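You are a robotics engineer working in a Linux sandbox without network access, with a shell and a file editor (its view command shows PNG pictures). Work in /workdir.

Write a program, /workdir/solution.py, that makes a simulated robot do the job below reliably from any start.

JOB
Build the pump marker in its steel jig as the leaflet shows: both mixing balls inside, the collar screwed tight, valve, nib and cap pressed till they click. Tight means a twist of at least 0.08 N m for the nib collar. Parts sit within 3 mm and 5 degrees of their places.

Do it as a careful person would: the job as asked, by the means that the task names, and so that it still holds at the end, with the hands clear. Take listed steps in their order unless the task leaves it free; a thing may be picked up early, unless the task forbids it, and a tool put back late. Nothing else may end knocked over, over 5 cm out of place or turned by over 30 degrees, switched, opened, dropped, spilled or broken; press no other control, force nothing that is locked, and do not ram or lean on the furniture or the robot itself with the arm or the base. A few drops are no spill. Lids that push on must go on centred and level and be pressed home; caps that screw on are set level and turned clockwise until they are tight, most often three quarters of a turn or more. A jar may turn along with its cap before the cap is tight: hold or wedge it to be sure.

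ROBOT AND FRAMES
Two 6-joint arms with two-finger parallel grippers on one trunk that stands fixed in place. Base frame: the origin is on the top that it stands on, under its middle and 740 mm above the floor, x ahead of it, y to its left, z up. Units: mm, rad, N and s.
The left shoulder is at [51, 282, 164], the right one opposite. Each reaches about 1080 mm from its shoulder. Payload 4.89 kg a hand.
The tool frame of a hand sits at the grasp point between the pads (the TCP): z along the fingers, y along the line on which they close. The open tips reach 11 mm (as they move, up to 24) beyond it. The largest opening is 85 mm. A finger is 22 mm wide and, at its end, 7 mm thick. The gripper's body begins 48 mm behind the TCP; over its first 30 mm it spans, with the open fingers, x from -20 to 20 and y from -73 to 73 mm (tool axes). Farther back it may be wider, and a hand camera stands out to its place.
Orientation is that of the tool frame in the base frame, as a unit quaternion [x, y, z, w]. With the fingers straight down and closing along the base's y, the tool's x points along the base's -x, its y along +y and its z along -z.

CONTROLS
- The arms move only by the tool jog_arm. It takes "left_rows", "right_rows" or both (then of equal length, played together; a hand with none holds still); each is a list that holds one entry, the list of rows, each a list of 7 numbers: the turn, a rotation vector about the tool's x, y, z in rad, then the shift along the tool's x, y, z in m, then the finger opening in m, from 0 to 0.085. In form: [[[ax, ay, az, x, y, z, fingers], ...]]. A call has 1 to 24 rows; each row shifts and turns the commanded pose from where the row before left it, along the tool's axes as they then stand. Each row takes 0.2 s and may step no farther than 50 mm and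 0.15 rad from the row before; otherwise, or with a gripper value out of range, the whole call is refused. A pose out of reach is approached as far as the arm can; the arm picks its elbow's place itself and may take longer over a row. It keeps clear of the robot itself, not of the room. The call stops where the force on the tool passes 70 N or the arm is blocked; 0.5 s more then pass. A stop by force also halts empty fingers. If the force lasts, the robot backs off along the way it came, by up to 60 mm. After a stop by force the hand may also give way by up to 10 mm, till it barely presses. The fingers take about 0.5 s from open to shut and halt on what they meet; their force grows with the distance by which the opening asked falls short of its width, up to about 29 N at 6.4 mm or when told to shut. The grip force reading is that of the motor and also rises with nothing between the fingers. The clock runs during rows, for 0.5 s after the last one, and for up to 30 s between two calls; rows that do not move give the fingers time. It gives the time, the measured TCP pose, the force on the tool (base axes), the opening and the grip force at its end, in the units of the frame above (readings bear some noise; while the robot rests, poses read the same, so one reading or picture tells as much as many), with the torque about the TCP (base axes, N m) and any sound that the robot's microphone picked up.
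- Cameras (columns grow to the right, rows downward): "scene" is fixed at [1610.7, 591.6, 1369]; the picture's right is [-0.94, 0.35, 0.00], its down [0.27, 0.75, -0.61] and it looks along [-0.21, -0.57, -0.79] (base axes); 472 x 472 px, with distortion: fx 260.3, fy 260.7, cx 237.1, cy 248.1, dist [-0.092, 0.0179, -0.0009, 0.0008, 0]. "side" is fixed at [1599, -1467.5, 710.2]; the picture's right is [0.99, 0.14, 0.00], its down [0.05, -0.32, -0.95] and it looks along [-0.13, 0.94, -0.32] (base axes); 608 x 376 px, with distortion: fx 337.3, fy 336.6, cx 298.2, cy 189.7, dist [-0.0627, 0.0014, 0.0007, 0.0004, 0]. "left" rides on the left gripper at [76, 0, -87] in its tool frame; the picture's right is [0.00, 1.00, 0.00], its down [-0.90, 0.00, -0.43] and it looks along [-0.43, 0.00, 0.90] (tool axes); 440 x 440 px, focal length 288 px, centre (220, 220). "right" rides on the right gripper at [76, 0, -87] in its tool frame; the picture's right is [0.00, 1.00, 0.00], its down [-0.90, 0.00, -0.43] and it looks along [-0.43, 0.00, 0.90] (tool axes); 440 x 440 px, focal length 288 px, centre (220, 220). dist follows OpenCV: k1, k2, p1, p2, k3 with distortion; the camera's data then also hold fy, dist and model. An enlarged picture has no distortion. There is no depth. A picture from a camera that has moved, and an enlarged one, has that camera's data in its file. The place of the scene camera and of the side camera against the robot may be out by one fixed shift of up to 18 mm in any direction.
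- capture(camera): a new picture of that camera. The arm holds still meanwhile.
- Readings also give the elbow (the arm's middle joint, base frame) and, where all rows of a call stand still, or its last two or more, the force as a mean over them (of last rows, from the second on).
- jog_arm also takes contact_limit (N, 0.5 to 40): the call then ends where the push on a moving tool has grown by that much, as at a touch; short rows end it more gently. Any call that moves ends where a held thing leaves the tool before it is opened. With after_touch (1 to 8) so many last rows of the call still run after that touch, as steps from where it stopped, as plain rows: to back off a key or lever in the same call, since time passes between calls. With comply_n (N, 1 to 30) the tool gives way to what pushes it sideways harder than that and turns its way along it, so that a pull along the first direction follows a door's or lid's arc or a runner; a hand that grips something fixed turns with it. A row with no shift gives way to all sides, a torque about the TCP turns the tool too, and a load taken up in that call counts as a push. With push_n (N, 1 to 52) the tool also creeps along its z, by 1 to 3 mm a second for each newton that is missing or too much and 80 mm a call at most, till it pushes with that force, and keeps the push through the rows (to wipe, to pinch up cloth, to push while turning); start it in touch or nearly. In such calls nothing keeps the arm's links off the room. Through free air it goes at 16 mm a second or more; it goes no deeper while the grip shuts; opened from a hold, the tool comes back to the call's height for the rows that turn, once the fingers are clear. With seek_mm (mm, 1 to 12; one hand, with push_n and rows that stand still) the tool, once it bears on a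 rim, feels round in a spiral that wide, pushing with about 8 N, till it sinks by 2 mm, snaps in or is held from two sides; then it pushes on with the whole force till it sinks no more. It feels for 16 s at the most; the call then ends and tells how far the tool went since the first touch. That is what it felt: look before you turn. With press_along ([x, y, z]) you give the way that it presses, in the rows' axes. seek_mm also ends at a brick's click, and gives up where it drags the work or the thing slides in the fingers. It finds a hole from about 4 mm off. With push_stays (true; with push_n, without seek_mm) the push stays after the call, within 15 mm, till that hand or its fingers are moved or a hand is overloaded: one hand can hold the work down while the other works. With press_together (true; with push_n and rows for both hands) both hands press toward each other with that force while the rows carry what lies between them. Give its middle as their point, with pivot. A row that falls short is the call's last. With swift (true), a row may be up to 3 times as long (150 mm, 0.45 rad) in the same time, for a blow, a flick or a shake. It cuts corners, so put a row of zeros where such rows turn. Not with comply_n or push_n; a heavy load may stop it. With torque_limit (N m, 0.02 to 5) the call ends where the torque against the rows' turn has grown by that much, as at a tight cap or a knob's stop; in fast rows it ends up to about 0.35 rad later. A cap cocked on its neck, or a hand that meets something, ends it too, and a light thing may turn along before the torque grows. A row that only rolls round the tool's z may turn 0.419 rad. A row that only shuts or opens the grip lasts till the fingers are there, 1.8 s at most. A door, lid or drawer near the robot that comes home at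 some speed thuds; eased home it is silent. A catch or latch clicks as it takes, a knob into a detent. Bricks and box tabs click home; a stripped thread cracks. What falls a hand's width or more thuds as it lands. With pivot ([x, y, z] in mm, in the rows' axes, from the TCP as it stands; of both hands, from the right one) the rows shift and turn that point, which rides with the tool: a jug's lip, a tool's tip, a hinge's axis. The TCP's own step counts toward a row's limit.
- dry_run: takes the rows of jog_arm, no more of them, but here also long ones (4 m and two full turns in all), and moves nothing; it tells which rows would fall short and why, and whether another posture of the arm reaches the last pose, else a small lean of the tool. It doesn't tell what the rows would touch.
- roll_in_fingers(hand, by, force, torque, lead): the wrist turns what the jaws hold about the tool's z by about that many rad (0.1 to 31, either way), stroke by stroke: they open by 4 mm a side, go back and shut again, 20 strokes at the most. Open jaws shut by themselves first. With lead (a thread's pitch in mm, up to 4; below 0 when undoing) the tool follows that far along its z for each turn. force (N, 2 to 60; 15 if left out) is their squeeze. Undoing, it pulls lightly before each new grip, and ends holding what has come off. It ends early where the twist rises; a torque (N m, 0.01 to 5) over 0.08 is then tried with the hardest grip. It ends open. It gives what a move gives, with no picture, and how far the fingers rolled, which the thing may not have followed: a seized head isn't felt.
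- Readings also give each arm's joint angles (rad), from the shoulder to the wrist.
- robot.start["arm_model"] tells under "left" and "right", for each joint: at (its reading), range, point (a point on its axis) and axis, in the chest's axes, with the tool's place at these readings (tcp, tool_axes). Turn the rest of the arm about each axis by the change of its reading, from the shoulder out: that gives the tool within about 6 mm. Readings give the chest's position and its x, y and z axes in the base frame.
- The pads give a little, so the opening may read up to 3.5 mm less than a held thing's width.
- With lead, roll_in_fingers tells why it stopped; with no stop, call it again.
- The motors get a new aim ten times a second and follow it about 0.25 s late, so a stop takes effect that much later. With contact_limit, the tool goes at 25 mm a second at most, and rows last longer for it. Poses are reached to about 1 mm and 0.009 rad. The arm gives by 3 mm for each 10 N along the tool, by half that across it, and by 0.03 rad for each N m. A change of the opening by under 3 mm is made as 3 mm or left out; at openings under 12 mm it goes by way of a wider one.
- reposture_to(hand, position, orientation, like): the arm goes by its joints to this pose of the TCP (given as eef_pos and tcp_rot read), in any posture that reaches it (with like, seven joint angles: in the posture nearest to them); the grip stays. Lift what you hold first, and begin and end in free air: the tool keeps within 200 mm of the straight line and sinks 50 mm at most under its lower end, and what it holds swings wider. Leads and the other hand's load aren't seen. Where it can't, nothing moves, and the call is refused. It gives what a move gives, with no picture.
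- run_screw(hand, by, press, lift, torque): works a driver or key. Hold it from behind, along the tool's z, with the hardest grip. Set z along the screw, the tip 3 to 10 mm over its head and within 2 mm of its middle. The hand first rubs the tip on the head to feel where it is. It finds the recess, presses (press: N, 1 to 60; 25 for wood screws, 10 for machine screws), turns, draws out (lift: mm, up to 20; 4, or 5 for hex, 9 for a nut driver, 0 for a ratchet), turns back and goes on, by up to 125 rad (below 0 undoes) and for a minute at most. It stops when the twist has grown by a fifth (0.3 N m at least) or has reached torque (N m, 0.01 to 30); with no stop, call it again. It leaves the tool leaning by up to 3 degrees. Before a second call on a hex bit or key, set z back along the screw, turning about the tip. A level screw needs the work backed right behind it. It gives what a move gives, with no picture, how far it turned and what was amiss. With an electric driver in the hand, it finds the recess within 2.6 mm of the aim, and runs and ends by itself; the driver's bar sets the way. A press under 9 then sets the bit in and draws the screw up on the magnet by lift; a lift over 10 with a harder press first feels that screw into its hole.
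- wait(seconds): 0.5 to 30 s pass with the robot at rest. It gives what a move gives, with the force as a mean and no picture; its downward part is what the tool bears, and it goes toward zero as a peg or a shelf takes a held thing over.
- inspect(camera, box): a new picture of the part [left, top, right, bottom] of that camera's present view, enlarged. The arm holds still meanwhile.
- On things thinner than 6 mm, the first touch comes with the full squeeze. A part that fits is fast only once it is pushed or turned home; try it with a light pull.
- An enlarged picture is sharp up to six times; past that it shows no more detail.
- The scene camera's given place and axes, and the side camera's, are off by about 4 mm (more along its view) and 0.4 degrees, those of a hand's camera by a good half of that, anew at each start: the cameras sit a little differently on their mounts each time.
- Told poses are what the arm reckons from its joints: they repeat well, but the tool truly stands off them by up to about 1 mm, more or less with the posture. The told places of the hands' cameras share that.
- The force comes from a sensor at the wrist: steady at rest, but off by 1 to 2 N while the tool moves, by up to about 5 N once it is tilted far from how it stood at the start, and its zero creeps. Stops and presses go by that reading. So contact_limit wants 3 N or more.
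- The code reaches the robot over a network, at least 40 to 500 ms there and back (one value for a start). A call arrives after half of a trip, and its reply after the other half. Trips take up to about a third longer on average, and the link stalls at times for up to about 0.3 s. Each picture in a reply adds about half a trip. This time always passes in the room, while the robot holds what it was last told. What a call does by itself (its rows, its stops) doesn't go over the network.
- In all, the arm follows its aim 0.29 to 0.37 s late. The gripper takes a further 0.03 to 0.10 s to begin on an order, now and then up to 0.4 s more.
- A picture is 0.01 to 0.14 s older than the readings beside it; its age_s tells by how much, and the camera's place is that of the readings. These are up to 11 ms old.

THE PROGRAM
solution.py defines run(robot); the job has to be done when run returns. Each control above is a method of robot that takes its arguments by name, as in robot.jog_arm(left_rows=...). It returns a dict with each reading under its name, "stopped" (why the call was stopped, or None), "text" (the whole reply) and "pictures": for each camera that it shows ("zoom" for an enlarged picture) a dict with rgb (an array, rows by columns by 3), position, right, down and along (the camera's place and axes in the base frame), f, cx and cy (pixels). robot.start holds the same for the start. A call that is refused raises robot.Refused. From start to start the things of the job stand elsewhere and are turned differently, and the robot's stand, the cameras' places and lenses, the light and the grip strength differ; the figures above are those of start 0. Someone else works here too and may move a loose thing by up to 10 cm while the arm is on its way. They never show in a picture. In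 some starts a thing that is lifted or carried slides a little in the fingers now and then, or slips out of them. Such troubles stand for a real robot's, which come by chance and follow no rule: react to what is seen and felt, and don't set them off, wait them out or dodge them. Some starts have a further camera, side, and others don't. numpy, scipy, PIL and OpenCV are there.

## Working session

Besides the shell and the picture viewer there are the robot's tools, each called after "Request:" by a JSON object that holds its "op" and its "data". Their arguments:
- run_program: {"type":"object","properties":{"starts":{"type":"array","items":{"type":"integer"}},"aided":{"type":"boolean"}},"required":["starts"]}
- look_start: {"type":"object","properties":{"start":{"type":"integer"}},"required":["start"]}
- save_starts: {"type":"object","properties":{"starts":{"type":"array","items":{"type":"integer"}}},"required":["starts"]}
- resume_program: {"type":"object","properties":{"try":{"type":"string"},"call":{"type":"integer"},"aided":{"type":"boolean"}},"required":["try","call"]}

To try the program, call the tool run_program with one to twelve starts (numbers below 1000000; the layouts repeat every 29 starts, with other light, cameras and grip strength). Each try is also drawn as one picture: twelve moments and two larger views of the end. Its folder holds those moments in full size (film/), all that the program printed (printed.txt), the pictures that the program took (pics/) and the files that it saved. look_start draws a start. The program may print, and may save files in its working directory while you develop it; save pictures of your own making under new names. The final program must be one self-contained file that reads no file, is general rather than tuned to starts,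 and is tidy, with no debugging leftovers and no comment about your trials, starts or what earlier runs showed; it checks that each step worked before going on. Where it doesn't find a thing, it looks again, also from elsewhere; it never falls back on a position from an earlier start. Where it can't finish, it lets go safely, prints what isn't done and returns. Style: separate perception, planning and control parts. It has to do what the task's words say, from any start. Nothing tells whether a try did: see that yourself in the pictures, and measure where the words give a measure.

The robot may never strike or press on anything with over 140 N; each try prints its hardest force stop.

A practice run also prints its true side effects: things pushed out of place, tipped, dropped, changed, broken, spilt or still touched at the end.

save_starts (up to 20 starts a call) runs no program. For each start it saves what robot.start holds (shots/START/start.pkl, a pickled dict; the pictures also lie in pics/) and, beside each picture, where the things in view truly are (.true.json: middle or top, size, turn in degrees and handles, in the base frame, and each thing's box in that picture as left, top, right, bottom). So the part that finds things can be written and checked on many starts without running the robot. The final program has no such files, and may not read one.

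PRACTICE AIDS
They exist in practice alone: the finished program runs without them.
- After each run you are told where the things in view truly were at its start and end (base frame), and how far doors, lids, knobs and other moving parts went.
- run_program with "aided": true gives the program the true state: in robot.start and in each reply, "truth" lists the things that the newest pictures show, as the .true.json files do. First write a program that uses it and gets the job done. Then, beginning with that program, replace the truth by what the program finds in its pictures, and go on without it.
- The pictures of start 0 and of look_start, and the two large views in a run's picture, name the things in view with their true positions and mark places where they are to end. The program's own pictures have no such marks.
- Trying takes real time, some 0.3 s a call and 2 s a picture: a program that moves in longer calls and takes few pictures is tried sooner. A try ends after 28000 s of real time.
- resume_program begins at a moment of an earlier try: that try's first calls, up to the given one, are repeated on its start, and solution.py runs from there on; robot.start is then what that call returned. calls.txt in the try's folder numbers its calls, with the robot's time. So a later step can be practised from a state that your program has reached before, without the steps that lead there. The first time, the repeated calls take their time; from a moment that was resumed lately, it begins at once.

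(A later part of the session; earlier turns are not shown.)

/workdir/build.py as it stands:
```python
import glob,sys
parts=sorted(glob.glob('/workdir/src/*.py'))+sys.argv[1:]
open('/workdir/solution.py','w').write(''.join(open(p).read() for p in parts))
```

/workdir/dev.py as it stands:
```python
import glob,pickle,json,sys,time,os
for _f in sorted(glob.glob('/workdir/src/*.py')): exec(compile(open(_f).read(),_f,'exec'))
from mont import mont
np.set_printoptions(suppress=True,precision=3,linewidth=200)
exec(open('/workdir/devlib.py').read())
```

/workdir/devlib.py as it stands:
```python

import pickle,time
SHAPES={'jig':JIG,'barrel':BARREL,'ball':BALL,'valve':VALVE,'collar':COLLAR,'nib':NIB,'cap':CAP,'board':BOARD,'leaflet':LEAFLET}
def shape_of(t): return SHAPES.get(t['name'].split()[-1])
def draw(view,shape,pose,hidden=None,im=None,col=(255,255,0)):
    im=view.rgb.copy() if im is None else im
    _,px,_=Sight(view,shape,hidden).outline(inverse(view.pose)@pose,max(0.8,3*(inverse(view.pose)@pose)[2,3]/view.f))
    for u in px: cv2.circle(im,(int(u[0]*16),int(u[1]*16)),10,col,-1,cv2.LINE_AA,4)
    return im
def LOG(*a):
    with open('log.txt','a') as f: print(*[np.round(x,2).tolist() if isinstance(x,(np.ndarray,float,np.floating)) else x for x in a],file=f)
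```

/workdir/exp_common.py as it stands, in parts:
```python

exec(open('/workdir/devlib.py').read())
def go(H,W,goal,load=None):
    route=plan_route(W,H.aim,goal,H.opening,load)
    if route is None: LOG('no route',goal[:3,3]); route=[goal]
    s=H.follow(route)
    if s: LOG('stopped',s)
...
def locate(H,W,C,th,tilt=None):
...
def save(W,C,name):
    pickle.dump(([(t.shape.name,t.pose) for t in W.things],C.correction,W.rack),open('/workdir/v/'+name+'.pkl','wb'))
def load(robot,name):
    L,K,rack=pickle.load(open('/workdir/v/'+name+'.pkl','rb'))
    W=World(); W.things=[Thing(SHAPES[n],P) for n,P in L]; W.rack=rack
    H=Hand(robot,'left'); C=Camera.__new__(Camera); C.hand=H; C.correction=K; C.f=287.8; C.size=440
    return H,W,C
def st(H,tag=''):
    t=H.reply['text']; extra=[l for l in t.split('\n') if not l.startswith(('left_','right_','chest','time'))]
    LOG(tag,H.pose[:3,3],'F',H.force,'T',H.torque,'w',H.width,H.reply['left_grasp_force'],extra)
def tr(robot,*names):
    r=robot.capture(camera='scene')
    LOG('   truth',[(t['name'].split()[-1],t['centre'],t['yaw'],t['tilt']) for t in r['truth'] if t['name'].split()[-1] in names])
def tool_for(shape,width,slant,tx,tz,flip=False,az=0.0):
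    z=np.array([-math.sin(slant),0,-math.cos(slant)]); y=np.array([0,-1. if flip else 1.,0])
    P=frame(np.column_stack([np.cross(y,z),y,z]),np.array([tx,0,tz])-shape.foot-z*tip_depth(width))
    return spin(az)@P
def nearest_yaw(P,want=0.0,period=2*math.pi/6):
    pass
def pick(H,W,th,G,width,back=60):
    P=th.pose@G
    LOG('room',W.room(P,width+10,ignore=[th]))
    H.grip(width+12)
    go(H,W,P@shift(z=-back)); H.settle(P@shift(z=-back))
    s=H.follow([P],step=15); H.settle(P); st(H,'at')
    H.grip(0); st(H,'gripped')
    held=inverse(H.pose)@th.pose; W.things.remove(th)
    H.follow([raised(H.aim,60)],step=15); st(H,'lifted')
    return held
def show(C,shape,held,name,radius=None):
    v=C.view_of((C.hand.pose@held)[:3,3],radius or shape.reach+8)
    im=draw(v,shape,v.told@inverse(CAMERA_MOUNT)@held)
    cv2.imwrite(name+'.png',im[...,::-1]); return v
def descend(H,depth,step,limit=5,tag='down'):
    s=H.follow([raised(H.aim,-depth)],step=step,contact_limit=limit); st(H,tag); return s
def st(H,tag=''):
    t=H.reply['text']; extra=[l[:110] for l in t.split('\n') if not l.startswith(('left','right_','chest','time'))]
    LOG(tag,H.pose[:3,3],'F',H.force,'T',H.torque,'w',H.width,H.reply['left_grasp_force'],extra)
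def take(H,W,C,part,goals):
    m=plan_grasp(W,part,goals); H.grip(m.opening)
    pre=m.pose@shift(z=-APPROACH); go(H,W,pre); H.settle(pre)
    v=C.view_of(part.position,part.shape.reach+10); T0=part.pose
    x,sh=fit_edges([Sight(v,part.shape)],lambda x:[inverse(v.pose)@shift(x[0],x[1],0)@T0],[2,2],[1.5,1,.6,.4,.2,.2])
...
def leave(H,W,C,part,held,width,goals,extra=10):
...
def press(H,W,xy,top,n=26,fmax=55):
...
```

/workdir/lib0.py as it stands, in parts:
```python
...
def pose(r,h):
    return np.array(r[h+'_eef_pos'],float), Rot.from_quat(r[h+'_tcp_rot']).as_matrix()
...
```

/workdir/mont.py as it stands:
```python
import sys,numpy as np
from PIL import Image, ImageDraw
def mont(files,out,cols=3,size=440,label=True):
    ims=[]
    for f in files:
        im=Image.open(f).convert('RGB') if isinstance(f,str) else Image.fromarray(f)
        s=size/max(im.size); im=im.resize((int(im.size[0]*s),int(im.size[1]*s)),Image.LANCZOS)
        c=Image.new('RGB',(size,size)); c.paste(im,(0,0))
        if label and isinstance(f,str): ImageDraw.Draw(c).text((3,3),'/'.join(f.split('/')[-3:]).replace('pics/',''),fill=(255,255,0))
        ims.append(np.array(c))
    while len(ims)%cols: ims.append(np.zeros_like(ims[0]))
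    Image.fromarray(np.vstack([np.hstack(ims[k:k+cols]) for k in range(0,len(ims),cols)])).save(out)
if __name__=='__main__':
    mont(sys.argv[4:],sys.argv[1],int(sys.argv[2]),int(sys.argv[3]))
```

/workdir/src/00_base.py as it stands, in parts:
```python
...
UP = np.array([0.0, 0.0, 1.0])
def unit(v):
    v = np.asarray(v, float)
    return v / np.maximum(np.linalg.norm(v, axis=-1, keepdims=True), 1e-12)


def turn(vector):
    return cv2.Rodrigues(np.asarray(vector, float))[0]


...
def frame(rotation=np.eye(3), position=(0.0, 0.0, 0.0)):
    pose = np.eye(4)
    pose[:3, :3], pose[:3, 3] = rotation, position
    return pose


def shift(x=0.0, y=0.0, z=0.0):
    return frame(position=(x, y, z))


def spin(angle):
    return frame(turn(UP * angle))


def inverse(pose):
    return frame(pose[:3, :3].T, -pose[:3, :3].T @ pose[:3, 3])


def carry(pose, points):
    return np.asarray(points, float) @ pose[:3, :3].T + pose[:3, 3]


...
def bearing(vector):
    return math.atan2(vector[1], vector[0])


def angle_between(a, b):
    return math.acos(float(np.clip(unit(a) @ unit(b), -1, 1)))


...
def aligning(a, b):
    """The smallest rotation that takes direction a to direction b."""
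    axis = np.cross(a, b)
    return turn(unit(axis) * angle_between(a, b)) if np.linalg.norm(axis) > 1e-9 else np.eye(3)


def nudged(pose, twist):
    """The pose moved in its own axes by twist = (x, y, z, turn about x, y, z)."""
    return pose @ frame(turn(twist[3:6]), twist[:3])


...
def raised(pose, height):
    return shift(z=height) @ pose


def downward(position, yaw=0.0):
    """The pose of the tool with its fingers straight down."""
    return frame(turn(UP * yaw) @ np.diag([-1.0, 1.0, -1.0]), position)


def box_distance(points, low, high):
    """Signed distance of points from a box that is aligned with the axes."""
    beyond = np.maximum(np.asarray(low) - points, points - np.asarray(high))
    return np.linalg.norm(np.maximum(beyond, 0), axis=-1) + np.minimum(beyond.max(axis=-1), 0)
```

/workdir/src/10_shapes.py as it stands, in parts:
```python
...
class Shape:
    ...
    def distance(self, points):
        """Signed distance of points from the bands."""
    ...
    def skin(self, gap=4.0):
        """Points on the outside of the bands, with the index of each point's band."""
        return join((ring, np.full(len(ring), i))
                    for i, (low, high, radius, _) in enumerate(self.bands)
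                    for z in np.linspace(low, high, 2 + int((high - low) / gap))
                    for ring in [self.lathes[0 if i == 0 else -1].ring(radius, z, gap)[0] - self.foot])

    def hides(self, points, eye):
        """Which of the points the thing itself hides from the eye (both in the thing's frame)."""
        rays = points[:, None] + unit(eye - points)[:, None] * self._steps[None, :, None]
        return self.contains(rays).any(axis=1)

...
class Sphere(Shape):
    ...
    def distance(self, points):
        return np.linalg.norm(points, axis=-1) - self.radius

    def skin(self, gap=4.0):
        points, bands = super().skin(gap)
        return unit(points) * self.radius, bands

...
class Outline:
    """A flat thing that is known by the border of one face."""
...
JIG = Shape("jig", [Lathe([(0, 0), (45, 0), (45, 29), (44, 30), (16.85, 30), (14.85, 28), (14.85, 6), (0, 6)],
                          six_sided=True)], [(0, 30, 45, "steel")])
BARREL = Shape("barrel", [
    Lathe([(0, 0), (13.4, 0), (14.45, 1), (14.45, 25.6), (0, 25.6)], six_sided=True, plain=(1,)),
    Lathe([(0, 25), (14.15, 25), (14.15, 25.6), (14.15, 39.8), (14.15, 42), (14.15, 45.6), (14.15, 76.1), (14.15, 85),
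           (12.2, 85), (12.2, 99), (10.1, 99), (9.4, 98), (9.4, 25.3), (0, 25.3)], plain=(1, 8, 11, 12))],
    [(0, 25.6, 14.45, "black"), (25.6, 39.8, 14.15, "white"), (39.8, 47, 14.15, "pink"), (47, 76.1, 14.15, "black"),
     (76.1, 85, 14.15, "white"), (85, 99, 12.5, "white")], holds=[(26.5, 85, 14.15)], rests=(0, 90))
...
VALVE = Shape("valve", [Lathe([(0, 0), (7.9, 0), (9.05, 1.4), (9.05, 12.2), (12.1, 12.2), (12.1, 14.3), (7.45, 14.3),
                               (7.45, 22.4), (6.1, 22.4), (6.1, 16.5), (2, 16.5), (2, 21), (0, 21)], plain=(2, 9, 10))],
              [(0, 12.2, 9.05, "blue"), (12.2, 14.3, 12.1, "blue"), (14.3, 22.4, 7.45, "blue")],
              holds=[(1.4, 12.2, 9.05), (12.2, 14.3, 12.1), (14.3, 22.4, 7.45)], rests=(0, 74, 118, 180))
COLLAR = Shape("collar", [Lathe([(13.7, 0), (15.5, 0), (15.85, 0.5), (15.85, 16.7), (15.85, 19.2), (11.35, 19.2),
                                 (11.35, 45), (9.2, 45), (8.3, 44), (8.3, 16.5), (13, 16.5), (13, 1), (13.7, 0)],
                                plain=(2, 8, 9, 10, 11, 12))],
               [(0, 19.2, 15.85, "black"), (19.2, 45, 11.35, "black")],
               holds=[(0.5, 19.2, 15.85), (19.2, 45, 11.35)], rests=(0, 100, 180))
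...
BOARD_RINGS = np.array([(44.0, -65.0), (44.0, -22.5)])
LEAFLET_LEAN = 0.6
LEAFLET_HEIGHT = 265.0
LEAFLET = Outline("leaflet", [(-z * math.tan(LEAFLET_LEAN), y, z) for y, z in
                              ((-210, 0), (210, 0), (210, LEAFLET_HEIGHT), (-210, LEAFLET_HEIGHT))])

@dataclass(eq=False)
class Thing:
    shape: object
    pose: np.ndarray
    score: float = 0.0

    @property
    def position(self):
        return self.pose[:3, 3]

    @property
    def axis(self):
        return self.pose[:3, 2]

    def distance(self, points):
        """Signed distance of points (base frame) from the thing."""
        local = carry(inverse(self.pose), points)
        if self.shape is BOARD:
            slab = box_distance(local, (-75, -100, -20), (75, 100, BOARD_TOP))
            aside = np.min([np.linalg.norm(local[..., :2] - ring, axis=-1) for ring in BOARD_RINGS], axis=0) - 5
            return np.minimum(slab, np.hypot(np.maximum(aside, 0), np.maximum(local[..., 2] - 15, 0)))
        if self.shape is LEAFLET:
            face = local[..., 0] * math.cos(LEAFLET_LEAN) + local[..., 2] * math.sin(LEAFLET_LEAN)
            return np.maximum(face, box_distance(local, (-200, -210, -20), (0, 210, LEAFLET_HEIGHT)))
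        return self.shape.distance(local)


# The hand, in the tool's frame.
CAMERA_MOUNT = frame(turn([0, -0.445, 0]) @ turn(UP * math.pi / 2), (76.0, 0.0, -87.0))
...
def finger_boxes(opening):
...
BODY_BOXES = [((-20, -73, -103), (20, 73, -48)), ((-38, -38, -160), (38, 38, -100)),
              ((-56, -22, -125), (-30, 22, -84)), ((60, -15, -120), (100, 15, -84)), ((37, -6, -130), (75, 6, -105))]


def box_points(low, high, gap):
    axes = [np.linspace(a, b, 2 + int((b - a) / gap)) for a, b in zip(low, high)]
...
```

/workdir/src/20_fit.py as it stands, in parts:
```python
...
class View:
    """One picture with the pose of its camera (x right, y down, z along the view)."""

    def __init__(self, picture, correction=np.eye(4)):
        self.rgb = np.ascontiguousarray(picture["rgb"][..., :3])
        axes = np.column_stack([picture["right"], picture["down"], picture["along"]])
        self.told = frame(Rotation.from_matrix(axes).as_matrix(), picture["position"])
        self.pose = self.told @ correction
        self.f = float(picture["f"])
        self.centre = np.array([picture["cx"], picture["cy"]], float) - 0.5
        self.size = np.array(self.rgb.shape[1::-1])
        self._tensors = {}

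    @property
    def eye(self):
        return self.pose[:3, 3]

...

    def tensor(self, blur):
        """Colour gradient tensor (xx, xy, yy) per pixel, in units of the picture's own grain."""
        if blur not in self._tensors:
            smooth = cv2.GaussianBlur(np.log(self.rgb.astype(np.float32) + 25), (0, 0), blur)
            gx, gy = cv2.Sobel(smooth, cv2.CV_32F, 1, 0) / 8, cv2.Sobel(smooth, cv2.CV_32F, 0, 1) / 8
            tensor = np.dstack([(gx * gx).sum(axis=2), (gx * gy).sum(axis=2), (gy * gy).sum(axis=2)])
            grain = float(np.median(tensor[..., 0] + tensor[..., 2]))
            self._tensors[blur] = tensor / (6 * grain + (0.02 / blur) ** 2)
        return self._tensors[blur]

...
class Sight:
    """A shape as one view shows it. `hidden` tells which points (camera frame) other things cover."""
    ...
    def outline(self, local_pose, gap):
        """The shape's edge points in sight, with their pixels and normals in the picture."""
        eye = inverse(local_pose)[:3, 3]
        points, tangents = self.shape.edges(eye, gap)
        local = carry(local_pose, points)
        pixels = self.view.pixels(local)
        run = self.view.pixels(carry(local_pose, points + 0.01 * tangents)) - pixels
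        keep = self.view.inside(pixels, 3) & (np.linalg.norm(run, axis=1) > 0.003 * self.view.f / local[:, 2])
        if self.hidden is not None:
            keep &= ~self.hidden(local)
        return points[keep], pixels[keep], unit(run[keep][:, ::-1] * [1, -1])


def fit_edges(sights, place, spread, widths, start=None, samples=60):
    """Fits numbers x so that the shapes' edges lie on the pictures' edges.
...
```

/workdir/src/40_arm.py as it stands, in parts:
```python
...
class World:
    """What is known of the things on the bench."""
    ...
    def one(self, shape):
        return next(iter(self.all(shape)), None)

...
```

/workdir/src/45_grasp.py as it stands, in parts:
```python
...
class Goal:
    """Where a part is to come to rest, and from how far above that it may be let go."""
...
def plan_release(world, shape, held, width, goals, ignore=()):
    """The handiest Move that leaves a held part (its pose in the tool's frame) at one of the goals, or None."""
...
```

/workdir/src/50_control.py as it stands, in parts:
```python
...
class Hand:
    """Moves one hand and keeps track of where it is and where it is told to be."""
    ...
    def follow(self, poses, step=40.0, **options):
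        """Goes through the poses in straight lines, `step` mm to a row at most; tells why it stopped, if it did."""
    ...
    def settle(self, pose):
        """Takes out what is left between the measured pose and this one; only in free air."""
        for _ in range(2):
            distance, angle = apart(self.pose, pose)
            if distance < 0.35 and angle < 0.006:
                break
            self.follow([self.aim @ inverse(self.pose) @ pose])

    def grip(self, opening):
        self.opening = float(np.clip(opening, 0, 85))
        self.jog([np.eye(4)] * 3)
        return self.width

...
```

```bash
cd /workdir && D=$(ls -d runs/*|tail -1); echo $D; cat $D/log.txt; tail -1 $D/calls.txt | cut -c1-200; python3 mont.py v/a.png 3 330 $D/[hoi]*.png
```

```text
runs/018_start0
barrel pre-look [0.23, -0.32] 0.58
at [493.3, 222.0, 92.1] F [-0.8, 0.9, -0.9] T [-0.13, -0.12, 0.0] w 46.5 0.0 []
gripped [493.5, 222.0, 92.3] F [-1.0, 1.0, -0.2] T [-0.11, -0.14, 0.0] w 26.8 28.8 []
lifted [493.5, 222.0, 152.2] F [-0.2, 0.6, -1.5] T [-0.07, -0.01, -0.01] w 26.8 28.9 []
inhand [0.83, -0.46, -1.97] [-0.23, 0.0, -0.26] 0.52 y 0.14 -0.07
down [482.6, -120.6, 92.3] F [-0.7, -0.3, -1.1] T [0.06, -0.1, 0.02] w 26.8 28.8 ['stopped in row 13 (left hand): the force on the tool changed by as much as was asked; the commanded pose now l']
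barrel foot 5.86
released [482.6, -120.6, 92.3] F [-0.7, -0.3, -1.2] T [0.05, -0.09, 0.01] w 46.5 0.1 []
   truth [('barrel', [483.0, -121.0, 56.0], -44.0, 0)]
ball pre-look [0.37, -0.01] 0.68
at [404.8, 201.5, 34.7] F [-0.9, 0.8, 0.1] T [-0.12, -0.13, 0.0] w 30.5 0.1 []
gripped [404.8, 201.4, 34.8] F [-0.7, 1.0, -0.2] T [-0.13, -0.1, 0.0] w 12.0 28.6 []
lifted [404.9, 201.1, 94.6] F [-0.7, 1.2, -0.8] T [-0.18, -0.11, -0.01] w 12.0 29.2 []
inhand [0.17, 1.13, -0.79] [0.01, -0.0, -0.0] 0.62 y 0.37 -0.09
ball foot 103.4
released [480.3, -118.5, 131.0] F [-0.6, 0.3, -0.5] T [-0.03, -0.08, -0.01] w 30.5 0.1 ['heard: thud']
   truth [('ball', [482.0, -120.0, 16.0], -152.0, 0), ('ball', [487.0, 60.0, 14.0], -26.0, 0)]
ball pre-look [0.11, 0.35] 0.53
at [484.7, 61.3, 35.1] F [-0.9, 0.9, 0.1] T [-0.12, -0.13, 0.0] w 30.5 0.1 []
gripped [484.7, 61.2, 35.2] F [-0.6, 0.4, 0.5] T [-0.11, -0.08, 0.01] w 12.0 29.0 []
lifted [484.5, 61.2, 95.7] F [-0.5, 0.6, -1.6] T [-0.07, -0.07, -0.03] w 12.0 29.1 []
inhand [-0.97, 1.08, -0.75] [0.01, 0.01, 0.01] 0.61 y -1.24 -0.02
ball foot 101.95
released [480.3, -119.8, 129.9] F [-0.3, 0.6, -0.4] T [-0.09, -0.03, 0.01] w 30.5 0.0 ['heard: thud']
   truth [('ball', [481.0, -125.0, 23.0], -107.0, 51)]
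valve pre-look [-0.15, 1.02] 0.68
at [462.3, 109.1, 47.7] F [-0.7, 0.8, -0.9] T [-0.09, -0.09, 0.0] w 33.5 0.0 []
gripped [462.3, 109.1, 47.9] F [-0.4, 0.7, -1.0] T [-0.09, -0.05, 0.0] w 0.0 23.2 []
lifted [461.8, 109.1, 108.4] F [0.0, 0.4, -1.0] T [-0.04, 0.0, -0.01] w 0.0 23.3 []
inhand [0.14, -0.21, -0.71] [-0.0, 0.26, -0.0] 0.16 y 0.59 0.47
down [480.5, -120.2, 129.3] F [-1.2, 0.6, 0.1] T [-0.09, -0.16, 0.01] w 0.0 23.2 []
valve foot 88.65
released [480.5, -120.2, 129.2] F [-1.3, 0.6, 0.0] T [-0.1, -0.19, 0.0] w 32.8 0.0 []
   truth [('valve', [482.0, 165.0, 19.0], 1.0, 0)]
zero [481.9, -120.7, 161.6] F [-0.1, 0.3, -0.6] T [-0.03, 0.0, -0.01] w 0.0 23.6 []
down [481.5, -120.7, 128.6] F [-0.9, 1.2, 0.5] T [-0.17, -0.09, 0.0] w 0.0 18.7 ['stopped in row 18 (left hand): the force on the tool changed by as much as was asked; the commanded pose now l']
press 104.8/2 104.8/7 104.8/9 104.7/13 104.9/16 104.7/19 104.8/21 104.7/25 104.6/27 104.6/31 104.6/33 104.6/37 104.6/39 104.5/41 104.5/45 104.5/48 104.5/52 104.5/54 104.4/58
   truth [('jig', [483.0, -121.0, 15.0], -44.0, 0), ('barrel', [483.0, -121.0, 56.0], -44.0, 0), ('valve', [482.0, 165.0, 19.0], 1.0, 0)]
176 250.8 s capture
```

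```bash
cd /workdir && cat >> exp_common.py <<'E'
def refind(robot,H,W,C,part):
    t=[t for t in robot.capture(camera='scene')['truth'] if shape_of(t) is part.shape][0]
    if np.linalg.norm(part.position-t['centre'])>3:
        part.pose=frame(turn(UP*math.radians(t['yaw'])),t['centre']); H.grip(85)
        locate(H,W,C,part,math.radians(t['tilt']) if t['tilt']>5 else None)
E
cat > exp3.py <<'E'
exec(open('/workdir/exp_common.py').read())
def run(robot):
    H,W,C=load(robot,'w1'); jig=W.one(JIG)
    def seat(shape,foot): return jig.pose@shift(z=-15+foot+shape.length/2)
    part=W.one(VALVE); refind(robot,H,W,C,part)
    goals=[Goal(seat(VALVE,98),2)]
    held,w=take(H,W,C,part,goals); leave(H,W,C,part,held,w,goals,10); tr(robot,part.shape.name)
    press(H,W,jig.position[:2],122); tr(robot,'valve','barrel','jig')
    part.pose=seat(VALVE,93); save(W,C,'w2')
    part=W.one(COLLAR); refind(robot,H,W,C,part)
    goals=[Goal(seat(COLLAR,99),3)]
    held,w=take(H,W,C,part,goals); leave(H,W,C,part,held,w,goals,10); tr(robot,part.shape.name)
    save(W,C,'w3')
E
python3 build.py exp3.py
```

```text
(no output)
```

Request:
{"op": "resume_program", "data": {"try": "018_start0", "call": 176, "aided": true}}

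```text
start 0: the program ran to its end; ended at 341 s after 75 calls; force stops 0; side effects: none; picture: runs/019_start0/film.png
truly, at the start (base frame, mm): steel marker jig middle [483.0, -121.0, 15.0], turned -45.0 degrees; marker barrel middle [493.0, 222.0, 58.0], turned 8.0 degrees; mixing ball middle [407.0, 201.0, 14.0], turned -125.0 degrees; mixing ball middle [487.0, 60.0, 14.0], turned -26.0 degrees; pump valve middle [465.0, 108.0, 19.0], turned 4.0 degrees; nib collar middle [388.0, 111.0, 23.0], turned -36.0 degrees; felt nib middle [513.0, 145.0, 16.0], turned 20.0 degrees; pump marker cap middle [400.0, 14.0, 16.0], turned -35.0 degrees; marker parts board middle [456.0, 140.0, 8.0], turned 89.0 degrees
truly, at the end (base frame, mm): steel marker jig middle [483.0, -121.0, 15.0], turned -44.0 degrees; marker barrel middle [483.0, -121.0, 56.0], turned -44.0 degrees; mixing ball middle [485.0, -126.0, 22.0], turned -146.0 degrees; pump valve middle [483.0, -121.0, 104.0], turned -15.0 degrees; nib collar middle [479.0, -117.0, 123.0], turned 151.0 degrees; felt nib middle [513.0, 146.0, 16.0], turned 20.0 degrees; pump marker cap middle [398.0, 15.0, 16.0], turned -35.0 degrees; pump marker leaflet middle [200.0, -62.0, 133.0], turned 97.0 degrees; marker parts board middle [456.0, 141.0, 8.0], turned 88.0 degrees
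```

```bash
cd /workdir && D=$(ls -d runs/*|tail -1); echo $D; cat $D/log.txt; tail -1 $D/calls.txt | cut -c1-200; python3 mont.py v/a.png 2 440 $D/[hoi]*.png
```

```text
runs/019_start0
valve pre-look [0.31, -0.08] 0.73
at [482.0, -120.3, 132.5] F [-0.4, 0.0, 0.1] T [0.0, -0.05, 0.0] w 32.8 0.0 []
gripped [482.1, -120.3, 132.7] F [-0.6, 0.2, 0.0] T [-0.02, -0.09, 0.0] w 14.8 28.9 []
lifted [482.3, -120.6, 192.8] F [-0.4, 0.4, -2.2] T [-0.06, -0.06, -0.02] w 14.8 29.3 []
inhand [-0.48, 0.21, 1.29] [1.92, 0.7, -0.0] 0.47 y 0.07 0.28
down [482.8, -119.7, 153.9] F [0.6, 1.3, -0.9] T [0.02, 0.01, 0.01] w 14.8 28.5 ['stopped in row 4 (left hand): the force on the tool changed by as much as was asked; the commanded pose now li']
valve foot 115.5
released [482.8, -119.7, 153.9] F [0.1, 0.6, -1.0] T [-0.08, 0.0, 0.0] w 32.8 0.1 []
   truth [('valve', [483.0, -121.0, 104.0], -15.0, 1)]
zero [481.6, -121.1, 160.9] F [-0.5, 1.3, -1.1] T [-0.19, -0.07, -0.01] w 0.0 22.9 []
down [482.2, -121.5, 139.2] F [-0.5, 0.8, 0.9] T [-0.13, -0.07, 0.0] w 0.0 23.1 ['stopped in row 14 (left hand): the force on the tool changed by as much as was asked; the commanded pose now l']
press 115.5/3 115.4/7 115.3/8 115.1/12 115.1/14 115.0/18 115.0/20 114.7/23 114.6/26 114.6/29 114.5/33 114.4/34 114.4/40 114.3/40 114.3/43 114.3/46 114.2/48 114.2/54 114.3/54 114.2/59
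   truth [('jig', [483.0, -121.0, 15.0], -44.0, 0), ('barrel', [483.0, -121.0, 56.0], -44.0, 0), ('valve', [483.0, -121.0, 104.0], -15.0, 0)]
collar pre-look [1.2, 0.47] 0.48
at [389.5, 111.7, 34.3] F [0.8, 0.1, -1.4] T [0.0, 0.26, -0.03] w 50.0 0.1 []
gripped [389.6, 111.8, 34.5] F [0.3, 0.4, -1.6] T [-0.03, 0.27, -0.02] w 31.2 28.8 []
lifted [389.2, 111.8, 94.8] F [0.4, 0.8, -2.5] T [-0.07, 0.32, 0.06] w 31.2 29.1 []
inhand [-0.68, -0.38, 1.43] [0.12, -3.6, 0.0] 0.48 y 0.25 -0.14
down [474.9, -112.8, 128.3] F [0.5, -0.9, 1.0] T [0.11, 0.08, 0.08] w 30.8 27.5 ['stopped in row 9 (left hand): the force on the tool changed by as much as was asked; the commanded pose now li']
collar foot 106.87
released [474.9, -112.8, 128.3] F [0.6, -0.7, 0.0] T [0.08, 0.1, 0.06] w 50.5 0.1 []
   truth [('collar', [479.0, -117.0, 123.0], 151.0, 15)]
251 340.6 s capture
```

View /workdir/v/a.png

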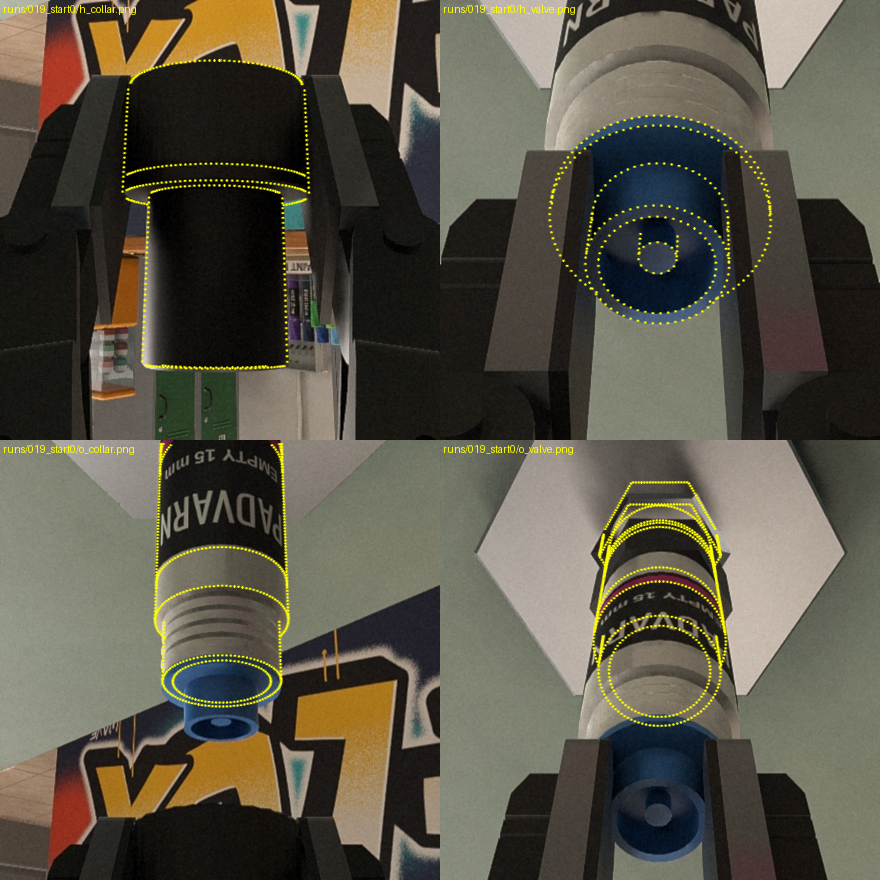

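```bash
cd /workdir
python3 - <<'E'
import json,glob
for s in (2,12,13,7):
  for f in sorted(glob.glob(f'/workdir/shots/{s}/pics/*.true.json')):
    for t in json.load(open(f))['things']:
        if 'leaflet' in t['name']: print(f[-26:],t)
E
ls runs/003_start2/pics runs/004_start2/pics runs/005_start2/pics | grep png | head -40
```

```text
/2/pics/000_left.true.json {'name': 'pump marker leaflet', 'centre': [203.0, -80.0, 133.0], 'size': [420.0, 193.0, 265.0], 'yaw': 88.0, 'tilt': 0, 'foot_top_z': [0.0, 265.0]}
2/pics/000_right.true.json {'name': 'pump marker leaflet', 'centre': [203.0, -80.0, 133.0], 'size': [420.0, 193.0, 265.0], 'yaw': 88.0, 'tilt': 0, 'foot_top_z': [0.0, 265.0]}
2/pics/000_scene.true.json {'name': 'pump marker leaflet', 'centre': [203.0, -80.0, 133.0], 'size': [420.0, 193.0, 265.0], 'yaw': 88.0, 'tilt': 0, 'foot_top_z': [0.0, 265.0], 'box': [378, 224, 448, 299]}
/2/pics/000_side.true.json {'name': 'pump marker leaflet', 'centre': [203.0, -80.0, 133.0], 'size': [420.0, 193.0, 265.0], 'yaw': 88.0, 'tilt': 0, 'foot_top_z': [0.0, 265.0], 'box': [34, 152, 127, 227]}
12/pics/000_left.true.json {'name': 'pump marker leaflet', 'centre': [204.0, -112.0, 133.0], 'size': [420.0, 193.0, 265.0], 'yaw': 91.0, 'tilt': 0, 'foot_top_z': [0.0, 265.0]}
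2/pics/000_right.true.json {'name': 'pump marker leaflet', 'centre': [204.0, -112.0, 133.0], 'size': [420.0, 193.0, 265.0], 'yaw': 91.0, 'tilt': 0, 'foot_top_z': [0.0, 265.0]}
2/pics/000_scene.true.json {'name': 'pump marker leaflet', 'centre': [204.0, -112.0, 133.0], 'size': [420.0, 193.0, 265.0], 'yaw': 91.0, 'tilt': 0, 'foot_top_z': [0.0, 265.0], 'box': [24, 215, 93, 293]}
12/pics/000_side.true.json {'name': 'pump marker leaflet', 'centre': [204.0, -112.0, 133.0], 'size': [420.0, 193.0, 265.0], 'yaw': 91.0, 'tilt': 0, 'foot_top_z': [0.0, 265.0], 'box': [449, 145, 545, 224]}
13/pics/000_left.true.json {'name': 'pump marker leaflet', 'centre': [192.0, -67.0, 133.0], 'size': [420.0, 193.0, 265.0], 'yaw': 91.0, 'tilt': 0, 'foot_top_z': [0.0, 265.0]}
3/pics/000_right.true.json {'name': 'pump marker leaflet', 'centre': [192.0, -67.0, 133.0], 'size': [420.0, 193.0, 265.0], 'yaw': 91.0, 'tilt': 0, 'foot_top_z': [0.0, 265.0]}
3/pics/000_scene.true.json {'name': 'pump marker leaflet', 'centre': [192.0, -67.0, 133.0], 'size': [420.0, 193.0, 265.0], 'yaw': 91.0, 'tilt': 0, 'foot_top_z': [0.0, 265.0], 'box': [355, 198, 426, 264]}
13/pics/000_side.true.json {'name': 'pump marker leaflet', 'centre': [192.0, -67.0, 133.0], 'size': [420.0, 193.0, 265.0], 'yaw': 91.0, 'tilt': 0, 'foot_top_z': [0.0, 265.0], 'box': [465, 153, 569, 235]}
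/7/pics/000_left.true.json {'name': 'pump marker leaflet', 'centre': [248.0, -108.0, 133.0], 'size': [420.0, 193.0, 265.0], 'yaw': 77.0, 'tilt': 0, 'foot_top_z': [0.0, 265.0], 'box': [0, 51, 5, 101]}
7/pics/000_right.true.json {'name': 'pump marker leaflet', 'centre': [248.0, -108.0, 133.0], 'size': [420.0, 193.0, 265.0], 'yaw': 77.0, 'tilt': 0, 'foot_top_z': [0.0, 265.0]}
7/pics/000_scene.true.json {'name': 'pump marker leaflet', 'centre': [248.0, -108.0, 133.0], 'size': [420.0, 193.0, 265.0], 'yaw': 77.0, 'tilt': 0, 'foot_top_z': [0.0, 265.0], 'box': [324, 141, 392, 203]}
/7/pics/000_side.true.json {'name': 'pump marker leaflet', 'centre': [248.0, -108.0, 133.0], 'size': [420.0, 193.0, 265.0], 'yaw': 77.0, 'tilt': 0, 'foot_top_z': [0.0, 265.0], 'box': [447, 158, 520, 227]}
000_left.png
000_right.png
000_scene.png
000_side.png
000_left.png
000_right.png
000_scene.png
000_side.png
003_right.png
004_zoom.png
005_zoom.png
006_zoom.png
007_zoom.png
009_zoom.png
000_left.png
000_right.png
000_scene.png
000_side.png
003_right.png
004_zoom.png
005_zoom.png
006_zoom.png
007_zoom.png
008_zoom.png
010_zoom.png
011_zoom.png
012_zoom.png
013_zoom.png
```

```bash
cd /workdir && python3 - <<'E'
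import cv2,numpy as np,json
ims=[]
for s,c in ((12,'side'),(13,'side'),(2,'side'),(7,'side'),(12,'scene'),(13,'scene')):
    t=[t for t in json.load(open(f'shots/{s}/pics/000_{c}.true.json'))['things'] if 'leaflet' in t['name']][0]
    im=cv2.imread(f'shots/{s}/pics/000_{c}.png'); b=t['box']; cx,cy=(b[0]+b[2])//2,(b[1]+b[3])//2
    im=cv2.getRectSubPix(im,(170,170),(cx,cy-10)); ims.append(cv2.resize(im,(400,400),interpolation=cv2.INTER_CUBIC))
cv2.imwrite('v/a.png',np.vstack([np.hstack(ims[:3]),np.hstack(ims[3:])]))
E
```

```text
(no output)
```

View /workdir/v/a.png

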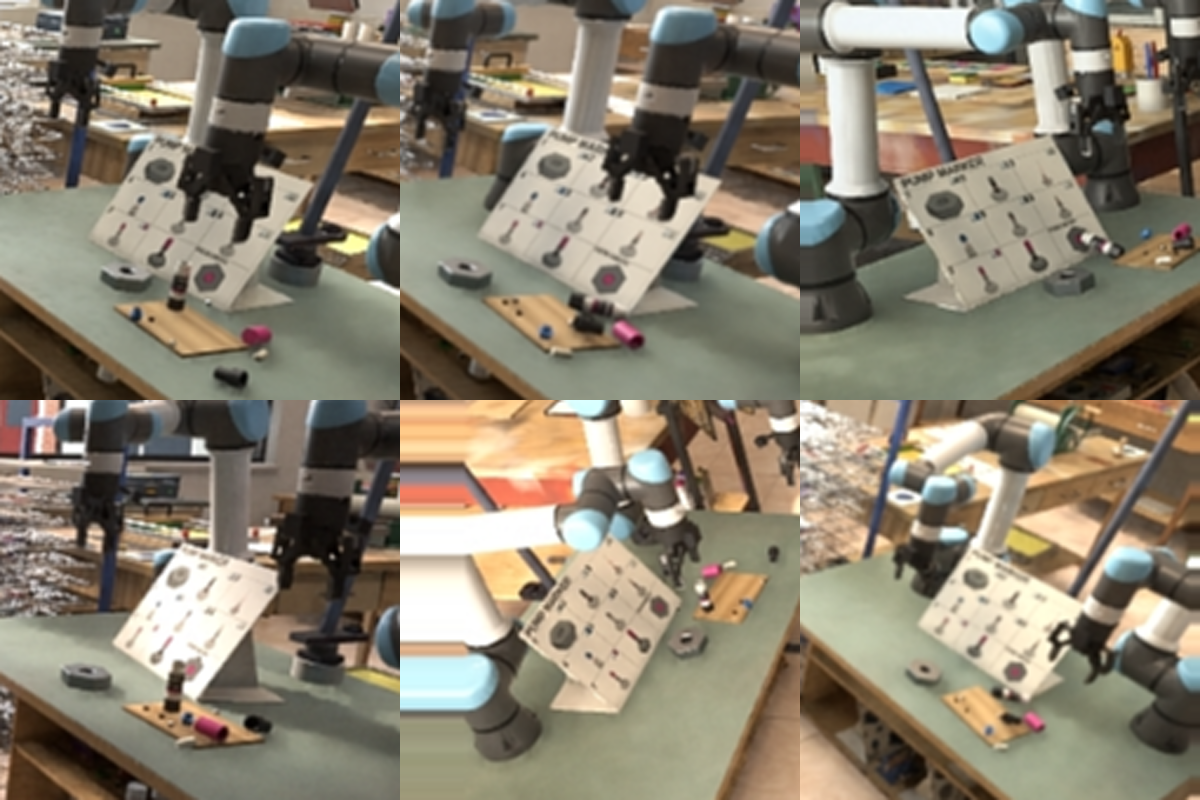

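```bash
cd /workdir && cat > t2.py <<'E'
exec(open('/workdir/dev.py').read())
for s in (12,13,2,7):
    p=dict(pickle.load(open(f'shots/{s}/start.pkl','rb'))['pictures']['side'])
    t=[t for t in json.load(open(f'shots/{s}/pics/000_side.true.json'))['things'] if 'leaflet' in t['name']][0]
    K=np.array([[p['f'],0,p['cx']-.5],[0,p['fy'],p['cy']-.5],[0,0,1]]); K2=K.copy(); K2[1,1]=p['f']
    p['rgb']=cv2.undistort(p['rgb'],K,np.array(p['dist']),None,K2); v=View(p); out=[]
    for lean in (0.35,0.4,0.45,0.5,0.55,0.6):
        O=Outline('l',[(-z*math.tan(lean),y,z) for y,z in ((-210,0),(210,0),(210,265),(-210,265))])
        T=shift(*t['centre'][:2])@spin(math.radians(t['yaw']-90))@shift(95)
        x,sh=fit_edges([Sight(v,O)],lambda x:[inverse(v.pose)@shift(*x)@T],[10,10,10],[12,8,5,3],samples=200)
        out.append(round(sh[0],2))
    print(s,out)
for s in range(29):
    st=pickle.load(open(f'shots/{s}/start.pkl','rb')); print(np.round(st['right_joint angles'][:2],2).tolist(),end=' ')
E
python3 t2.py
```

```text
12 [0.2, 0.24, 0.29, 0.35, 0.31, 0.23]
13 [0.3, 0.32, 0.37, 0.44, 0.38, 0.32]
2 [0.31, 0.35, 0.41, 0.44, 0.37, 0.29]
7 [0.33, 0.41, 0.48, 0.57, 0.46, 0.34]
[0.13, 0.2] [0.38, 0.22] [0.3, 0.14] [0.58, 0.23] [0.22, 0.05] [0.34, 0.19] [0.26, 0.09] [0.38, 0.22] [0.37, 0.24] [0.36, 0.22] [0.29, 0.13] [0.09, 0.19] [0.23, 0.06] [0.21, 0.05] [0.24, 0.07] [0.29, 0.13] [0.18, 0.03] [0.28, 0.12] [0.3, 0.15] [0.42, 0.27] [0.32, 0.16] [0.29, 0.14] [0.35, 0.19] [0.4, 0.26] [0.44, 0.31] [0.13, 0.05] [0.26, 0.12] [0.28, 0.12] [0.35, 0.19] 
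```

```bash
cd /workdir
python3 - <<'E'
p='/workdir/src/10_shapes.py'
s=open(p).read()
s=s.replace("LEAFLET_LEAN = 0.6","LEAFLET_LEAN = 0.5")
s=s.replace('''        if self.shape is LEAFLET:
''','''        if self.shape is OTHER_HAND:
            return np.min([box_distance(local, *box) for box in finger_boxes(85) + BODY_BOXES + [WRIST_BOX]], axis=0)
        if self.shape is LEAFLET:
''')
# move the hand's model above Thing
a=s.index("@dataclass(eq=False)"); b=s.index("# The hand, in the tool's frame.")
thing=s[a:b]; s=s[:a]+s[b:].rstrip('\n')+'\n\n\n'+thing.rstrip('\n')+'\n'
s=s.replace('''((37, -6, -130), (75, 6, -105))]
''','''((37, -6, -130), (75, 6, -105))]
WRIST_BOX = ((-55, -55, -300), (55, 55, -150))
OTHER_HAND = Outline("right hand", [(0, 0, -300), (100, 75, 0)])
''')
open(p,'w').write(s)

p='/workdir/src/20_fit.py'
s=open(p).read()
s=s.replace('''@dataclass
class Sight:
    """A shape as one view shows it. `hidden` tells which points (camera frame) other things cover."""
    view: View
    shape: Shape
    hidden: object = None
''','''@dataclass
class Sight:
    """A shape as one view shows it, behind the hands and the other things that may cover it."""
    view: View
    shape: Shape
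    others: tuple = ()

    STEPS = np.cumsum(np.minimum(0.8 * 1.15 ** np.arange(45), 4.0))

    def hidden(self, points):
        """Which points (base frame) the camera can't see."""
        covered = self.view.behind_hands(points)
        rays = unit(self.view.eye - points)
        for thing in self.others:
            offsets = thing.position - points
            near = np.linalg.norm(np.cross(offsets, rays), axis=1) < thing.shape.reach
            if near.any():
                marched = points[near, None] + rays[near, None] * self.STEPS[:, None]
                covered[near] |= thing.distance(marched).min(axis=1) < -0.3
        return covered
''')
s=s.replace('''        if self.hidden is not None:
            keep &= ~self.hidden(local)
''','''        keep &= ~self.hidden(carry(self.view.pose, local))
''')
s=s.replace('''    """One picture with the pose of its camera (x right, y down, z along the view)."""

    def __init__(self, picture, correction=np.eye(4)):
''','''    """One picture with the pose of its camera (x right, y down, z along the view).

    `hands` are the pose and the opening of each hand that may be in the picture.
    """

    def __init__(self, picture, correction=np.eye(4), hands=()):
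        self.hands = hands
''')
s=s.replace('''    def tensor(self, blur):''','''    def behind_hands(self, points):
        """Which points (base frame) a hand hides."""
        hidden = np.zeros(len(points), bool)
        for pose, opening in self.hands:
            eye = carry(inverse(pose), self.eye)
            rays = carry(inverse(pose), points) - eye + 1e-9
            for low, high in np.array(finger_boxes(opening) + BODY_BOXES + [WRIST_BOX]):
                if box_distance(eye, low, high) > 8:
                    first, second = (low - 0.4 - eye) / rays, (high + 0.4 - eye) / rays
                    enter, leave = np.minimum(first, second).max(axis=1), np.maximum(first, second).min(axis=1)
                    hidden |= (enter < leave) & (enter < 1) & (leave > 0)
        return hidden

    def tensor(self, blur):''')
open(p,'w').write(s)
E
cat > src/55_camera.py <<'E'


class Camera:
    """Takes pictures with the camera on a hand."""

    def __init__(self, hand, hands, lens):
        self.hand, self.hands = hand, hands
        self.correction = np.eye(4)
        self.f, self.size = float(lens["f"]), lens["rgb"].shape[0]

    def view(self, box=None):
        robot, side = self.hand.robot, self.hand.side
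        if box is None:
            picture = robot.capture(camera=side)["pictures"][side]
        else:
            picture = robot.inspect(camera=side, box=[int(edge) for edge in box])["pictures"]["zoom"]
        self.hand.pose = View(picture).told @ inverse(CAMERA_MOUNT)
        return View(picture, self.correction, [(hand.pose, hand.width) for hand in self.hands])

    def view_of(self, point, radius):
        """An enlarged picture of what lies within `radius` of the point."""
        local = carry(inverse(self.hand.pose @ CAMERA_MOUNT @ self.correction), point)
        half = int(np.clip(self.f * radius * np.linalg.norm(local) / local[2] ** 2, self.size / 12 + 1, self.size / 2))
        corner = np.clip(np.round(self.size / 2 + self.f * local[:2] / local[2] - half), 0, self.size - 2 * half)
        return self.view([*corner, *(corner + 2 * half)])
E
cat >> src/40_arm.py <<'E'


def viewpoint(point, distance, yaw, slant):
    """A tool pose whose camera sees the point, clear of the fingers, from `slant` off the vertical."""
    inner = min(slant, 0.3)
    pose = downward((0, 0, 0), yaw) @ frame(turn([0, inner - slant, 0]))
    eye = CAMERA_MOUNT[:3, 3] + distance * np.array([-math.sin(inner), 0, math.cos(inner)])
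    return shift(*(point - carry(pose, eye))) @ pose


PARKED = downward((411.0, -321.0, 470.0), 1.4)


def watching(point):
    """Where the right hand stays to watch the point between its open fingers; its upper arm stays well back."""
    way = point - PARKED[:3, 3]
    eye_height = point[2] + (math.hypot(way[0], way[1]) + CAMERA_MOUNT[0, 3]) / math.tan(0.87)
    return downward((*PARKED[:2, 3], max(eye_height + CAMERA_MOUNT[2, 3], 280.0)), bearing(way))
E
cat > src/28_measure.py <<'E'


def centred(shape, held):
    """A held part's pose (tool frame) as the flat pads leave it: its axis midway between them."""
    axis = held[:3, 2]
    return frame(aligning(axis, unit(axis * [1, 0, 1])) @ held[:3, :3], held[:3, 3] * [1, 0, 1])


def measure_held(shape, held, tool, stack, near, far, play=1.0):
    """Fits a held part and the things under it to a picture from the hand and one from the side.

    Returns the part's pose in the tool's frame, how far the stack stands off its known place, and the
    shares of the part's edges that the two pictures bear out.
    """
    part, pivot = Thing(shape, tool @ held), shift(z=16)
    sights = [Sight(view, thing.shape, [other for other in [part] + stack if other is not thing])
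              for thing in [part] + stack for view in (near, far)]

    def slipped(x):
        return nudged(pivot, x) @ inverse(pivot) @ held

    def place(x):
        eyes = inverse(near.pose), inverse(shift(*(x[6:9] + x[9:12])) @ far.pose)
        part.pose = tool @ slipped(x)
        return [eye @ pose for pose in [part.pose] + [shift(*x[6:9]) @ thing.pose for thing in stack] for eye in eyes]

    spread = [2.5 * play, 0.4, 2.5 * play, 0.015, 0.05 * play, 0.03, 1.5, 1.5, 1.0, 0.7, 0.7, 0.7]
    x, shares = fit_edges(sights, place, spread, [w for w in (4, 3, 2) if w <= 2 * play] + [1.5, 1, 0.6, 0.4, 0.25, 0.2],
                          samples=100)
    return slipped(x), x[6:9], shares
E
python3 - <<'E'
p='/workdir/devlib.py'
s=open(p).read()
s=s.replace("def draw(view,shape,pose,hidden=None,","def draw(view,shape,pose,hidden=(),")
open(p,'w').write(s)
p='/workdir/exp_common.py'
s=open(p).read()
s+='''
def load(robot,name):
    L,K,rack=pickle.load(open('/workdir/v/'+name+'.pkl','rb'))
    W=World(); W.things=[Thing(SHAPES[n],P) for n,P in L if n in SHAPES]; W.rack=rack
    H=Hand(robot,'left'); R=Hand(robot,'right'); lens=dict(f=287.8,rgb=np.zeros((440,440)))
    C=Camera(H,[H,R],lens); C.correction=K; C2=Camera(R,[H,R],lens); jig=W.one(JIG)
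    R.follow([watching(jig.position+UP*110)]); W.things.append(Thing(OTHER_HAND,R.pose)); C.side=C2
    stack=[t for t in W.things if np.linalg.norm(t.position[:2]-jig.position[:2])<5]
    v=C2.view_of(jig.position+UP*40,80)
    x,sh=fit_edges([Sight(v,t.shape,[o for o in stack if o is not t]) for t in stack],lambda x:[inverse(v.pose@shift(*x))@t.pose for t in stack],[4,4,4],[5,3,2,1.5,1,.6,.4,.3],samples=120)
    C2.correction=shift(*x); LOG('side cal',x,np.array(sh))
    return H,W,C
def leave(H,W,C,part,held,width,goals,extra=10):
    shape=part.shape; held=centred(shape,held); load=carry(held,shape.skin()[0]); jig=W.one(JIG)
    stack=[t for t in W.things if np.linalg.norm(t.position[:2]-jig.position[:2])<5 and (t is not jig or shape is BARREL)]
    top=max(t.position[2]+t.shape.length/2 for t in stack); above=top-(goals[0].pose[2,3]-shape.length/2)
    off=np.zeros(3)
    for k,hover in enumerate((22,6,6)):
        r=plan_release(W,shape,held,width,[Goal(raised(g.pose,0),g.early) for g in goals]); rest=r.pose
        rest=raised(rest,goals[0].pose[2,3]-(rest@held)[2,3])
        over=shift(off[0],off[1],above+hover)@rest
        if k==0: go(H,W,over,load)
        else: H.follow([over],step=10)
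        H.settle(over)
        mid=goals[0].pose[:3,3]*[1,1,0]+UP*(top+(hover+shape.length-25)/2); rad=(hover+shape.length+25)/2+8
        near=C.view_of(mid,rad); far=C.side.view_of(mid,rad)
        old=held; held,off,sh=measure_held(shape,held,H.pose,stack,near,far)
        P=H.pose@held; foot=P[:3,3]-P[:3,2]*shape.length/2
        LOG(' fit',held[:3,3]-old[:3,3],math.degrees(angle_between(held[:3,2],old[:3,2])),'stack',off,'foot-axis',(foot-off-jig.position)[:2],'tilt',np.degrees(P[:2,2]),np.array(sh))
        if k==2:
            for v,n in ((near,'a'),(far,'b')):
                im=draw(v,shape,P if v is near else shift(*-off)@P)
                for t in stack: im=draw(v,t.shape,shift(*off)@t.pose if v is near else t.pose,[o for o in stack if o is not t],im,(0,255,255))
                cv2.imwrite('h_%s%s.png'%(shape.name,n),im[...,::-1])
    descend(H,above+hover+extra,1.5,4)
    LOG(shape.name,'foot',(H.pose@held)[2,3]-shape.length/2-off[2])
    H.grip(r.opening); st(H,'released'); H.follow([H.aim@shift(z=-50)],step=15)
    part.pose=goals[0].pose; W.things.append(part)
def side(C,W,name,z=120):
    v=C.side.view_of(W.one(JIG).position*[1,1,0]+UP*z,45); cv2.imwrite('s_'+name+'.png',v.rgb[...,::-1])
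'''
open(p,'w').write(s)
E
grep -n "" runs/018_start0/calls.txt | sed -n 128,135p; cat > exp3.py <<'E'
exec(open('/workdir/exp_common.py').read())
def run(robot):
    H,W,C=load(robot,'w0'); jig=W.one(JIG)
    def seat(shape,foot): return jig.pose@shift(z=-15+foot+shape.length/2)
    for part,foot,early,extra in zip([W.one(BARREL),W.one(VALVE),W.one(COLLAR)],(6,98,99),(6,2,3),(8,10,10)):
        goals=[Goal(seat(part.shape,foot),early)]
        for k in range(2):
            held,w=take(H,W,C,part,goals)
            if H.width>5: break
            W.things.append(part); refind(robot,H,W,C,part)
        leave(H,W,C,part,held,w,goals,extra); tr(robot,part.shape.name)
        if part.shape is VALVE:
            press(H,W,jig.position[:2],122); tr(robot,'valve','barrel','jig'); part.pose=seat(VALVE,92.8)
    side(C,W,'collar'); save(W,C,'w3')
E
python3 build.py exp3.py
```

```text
128:128 195.4 s jog_arm
129:129 196.3 s jog_arm
130:130 197.3 s jog_arm
131:131 197.5 s inspect
132:132 199.2 s jog_arm
133:133 200.2 s jog_arm
134:134 201.1 s jog_arm
135:135 202.5 s jog_arm
```

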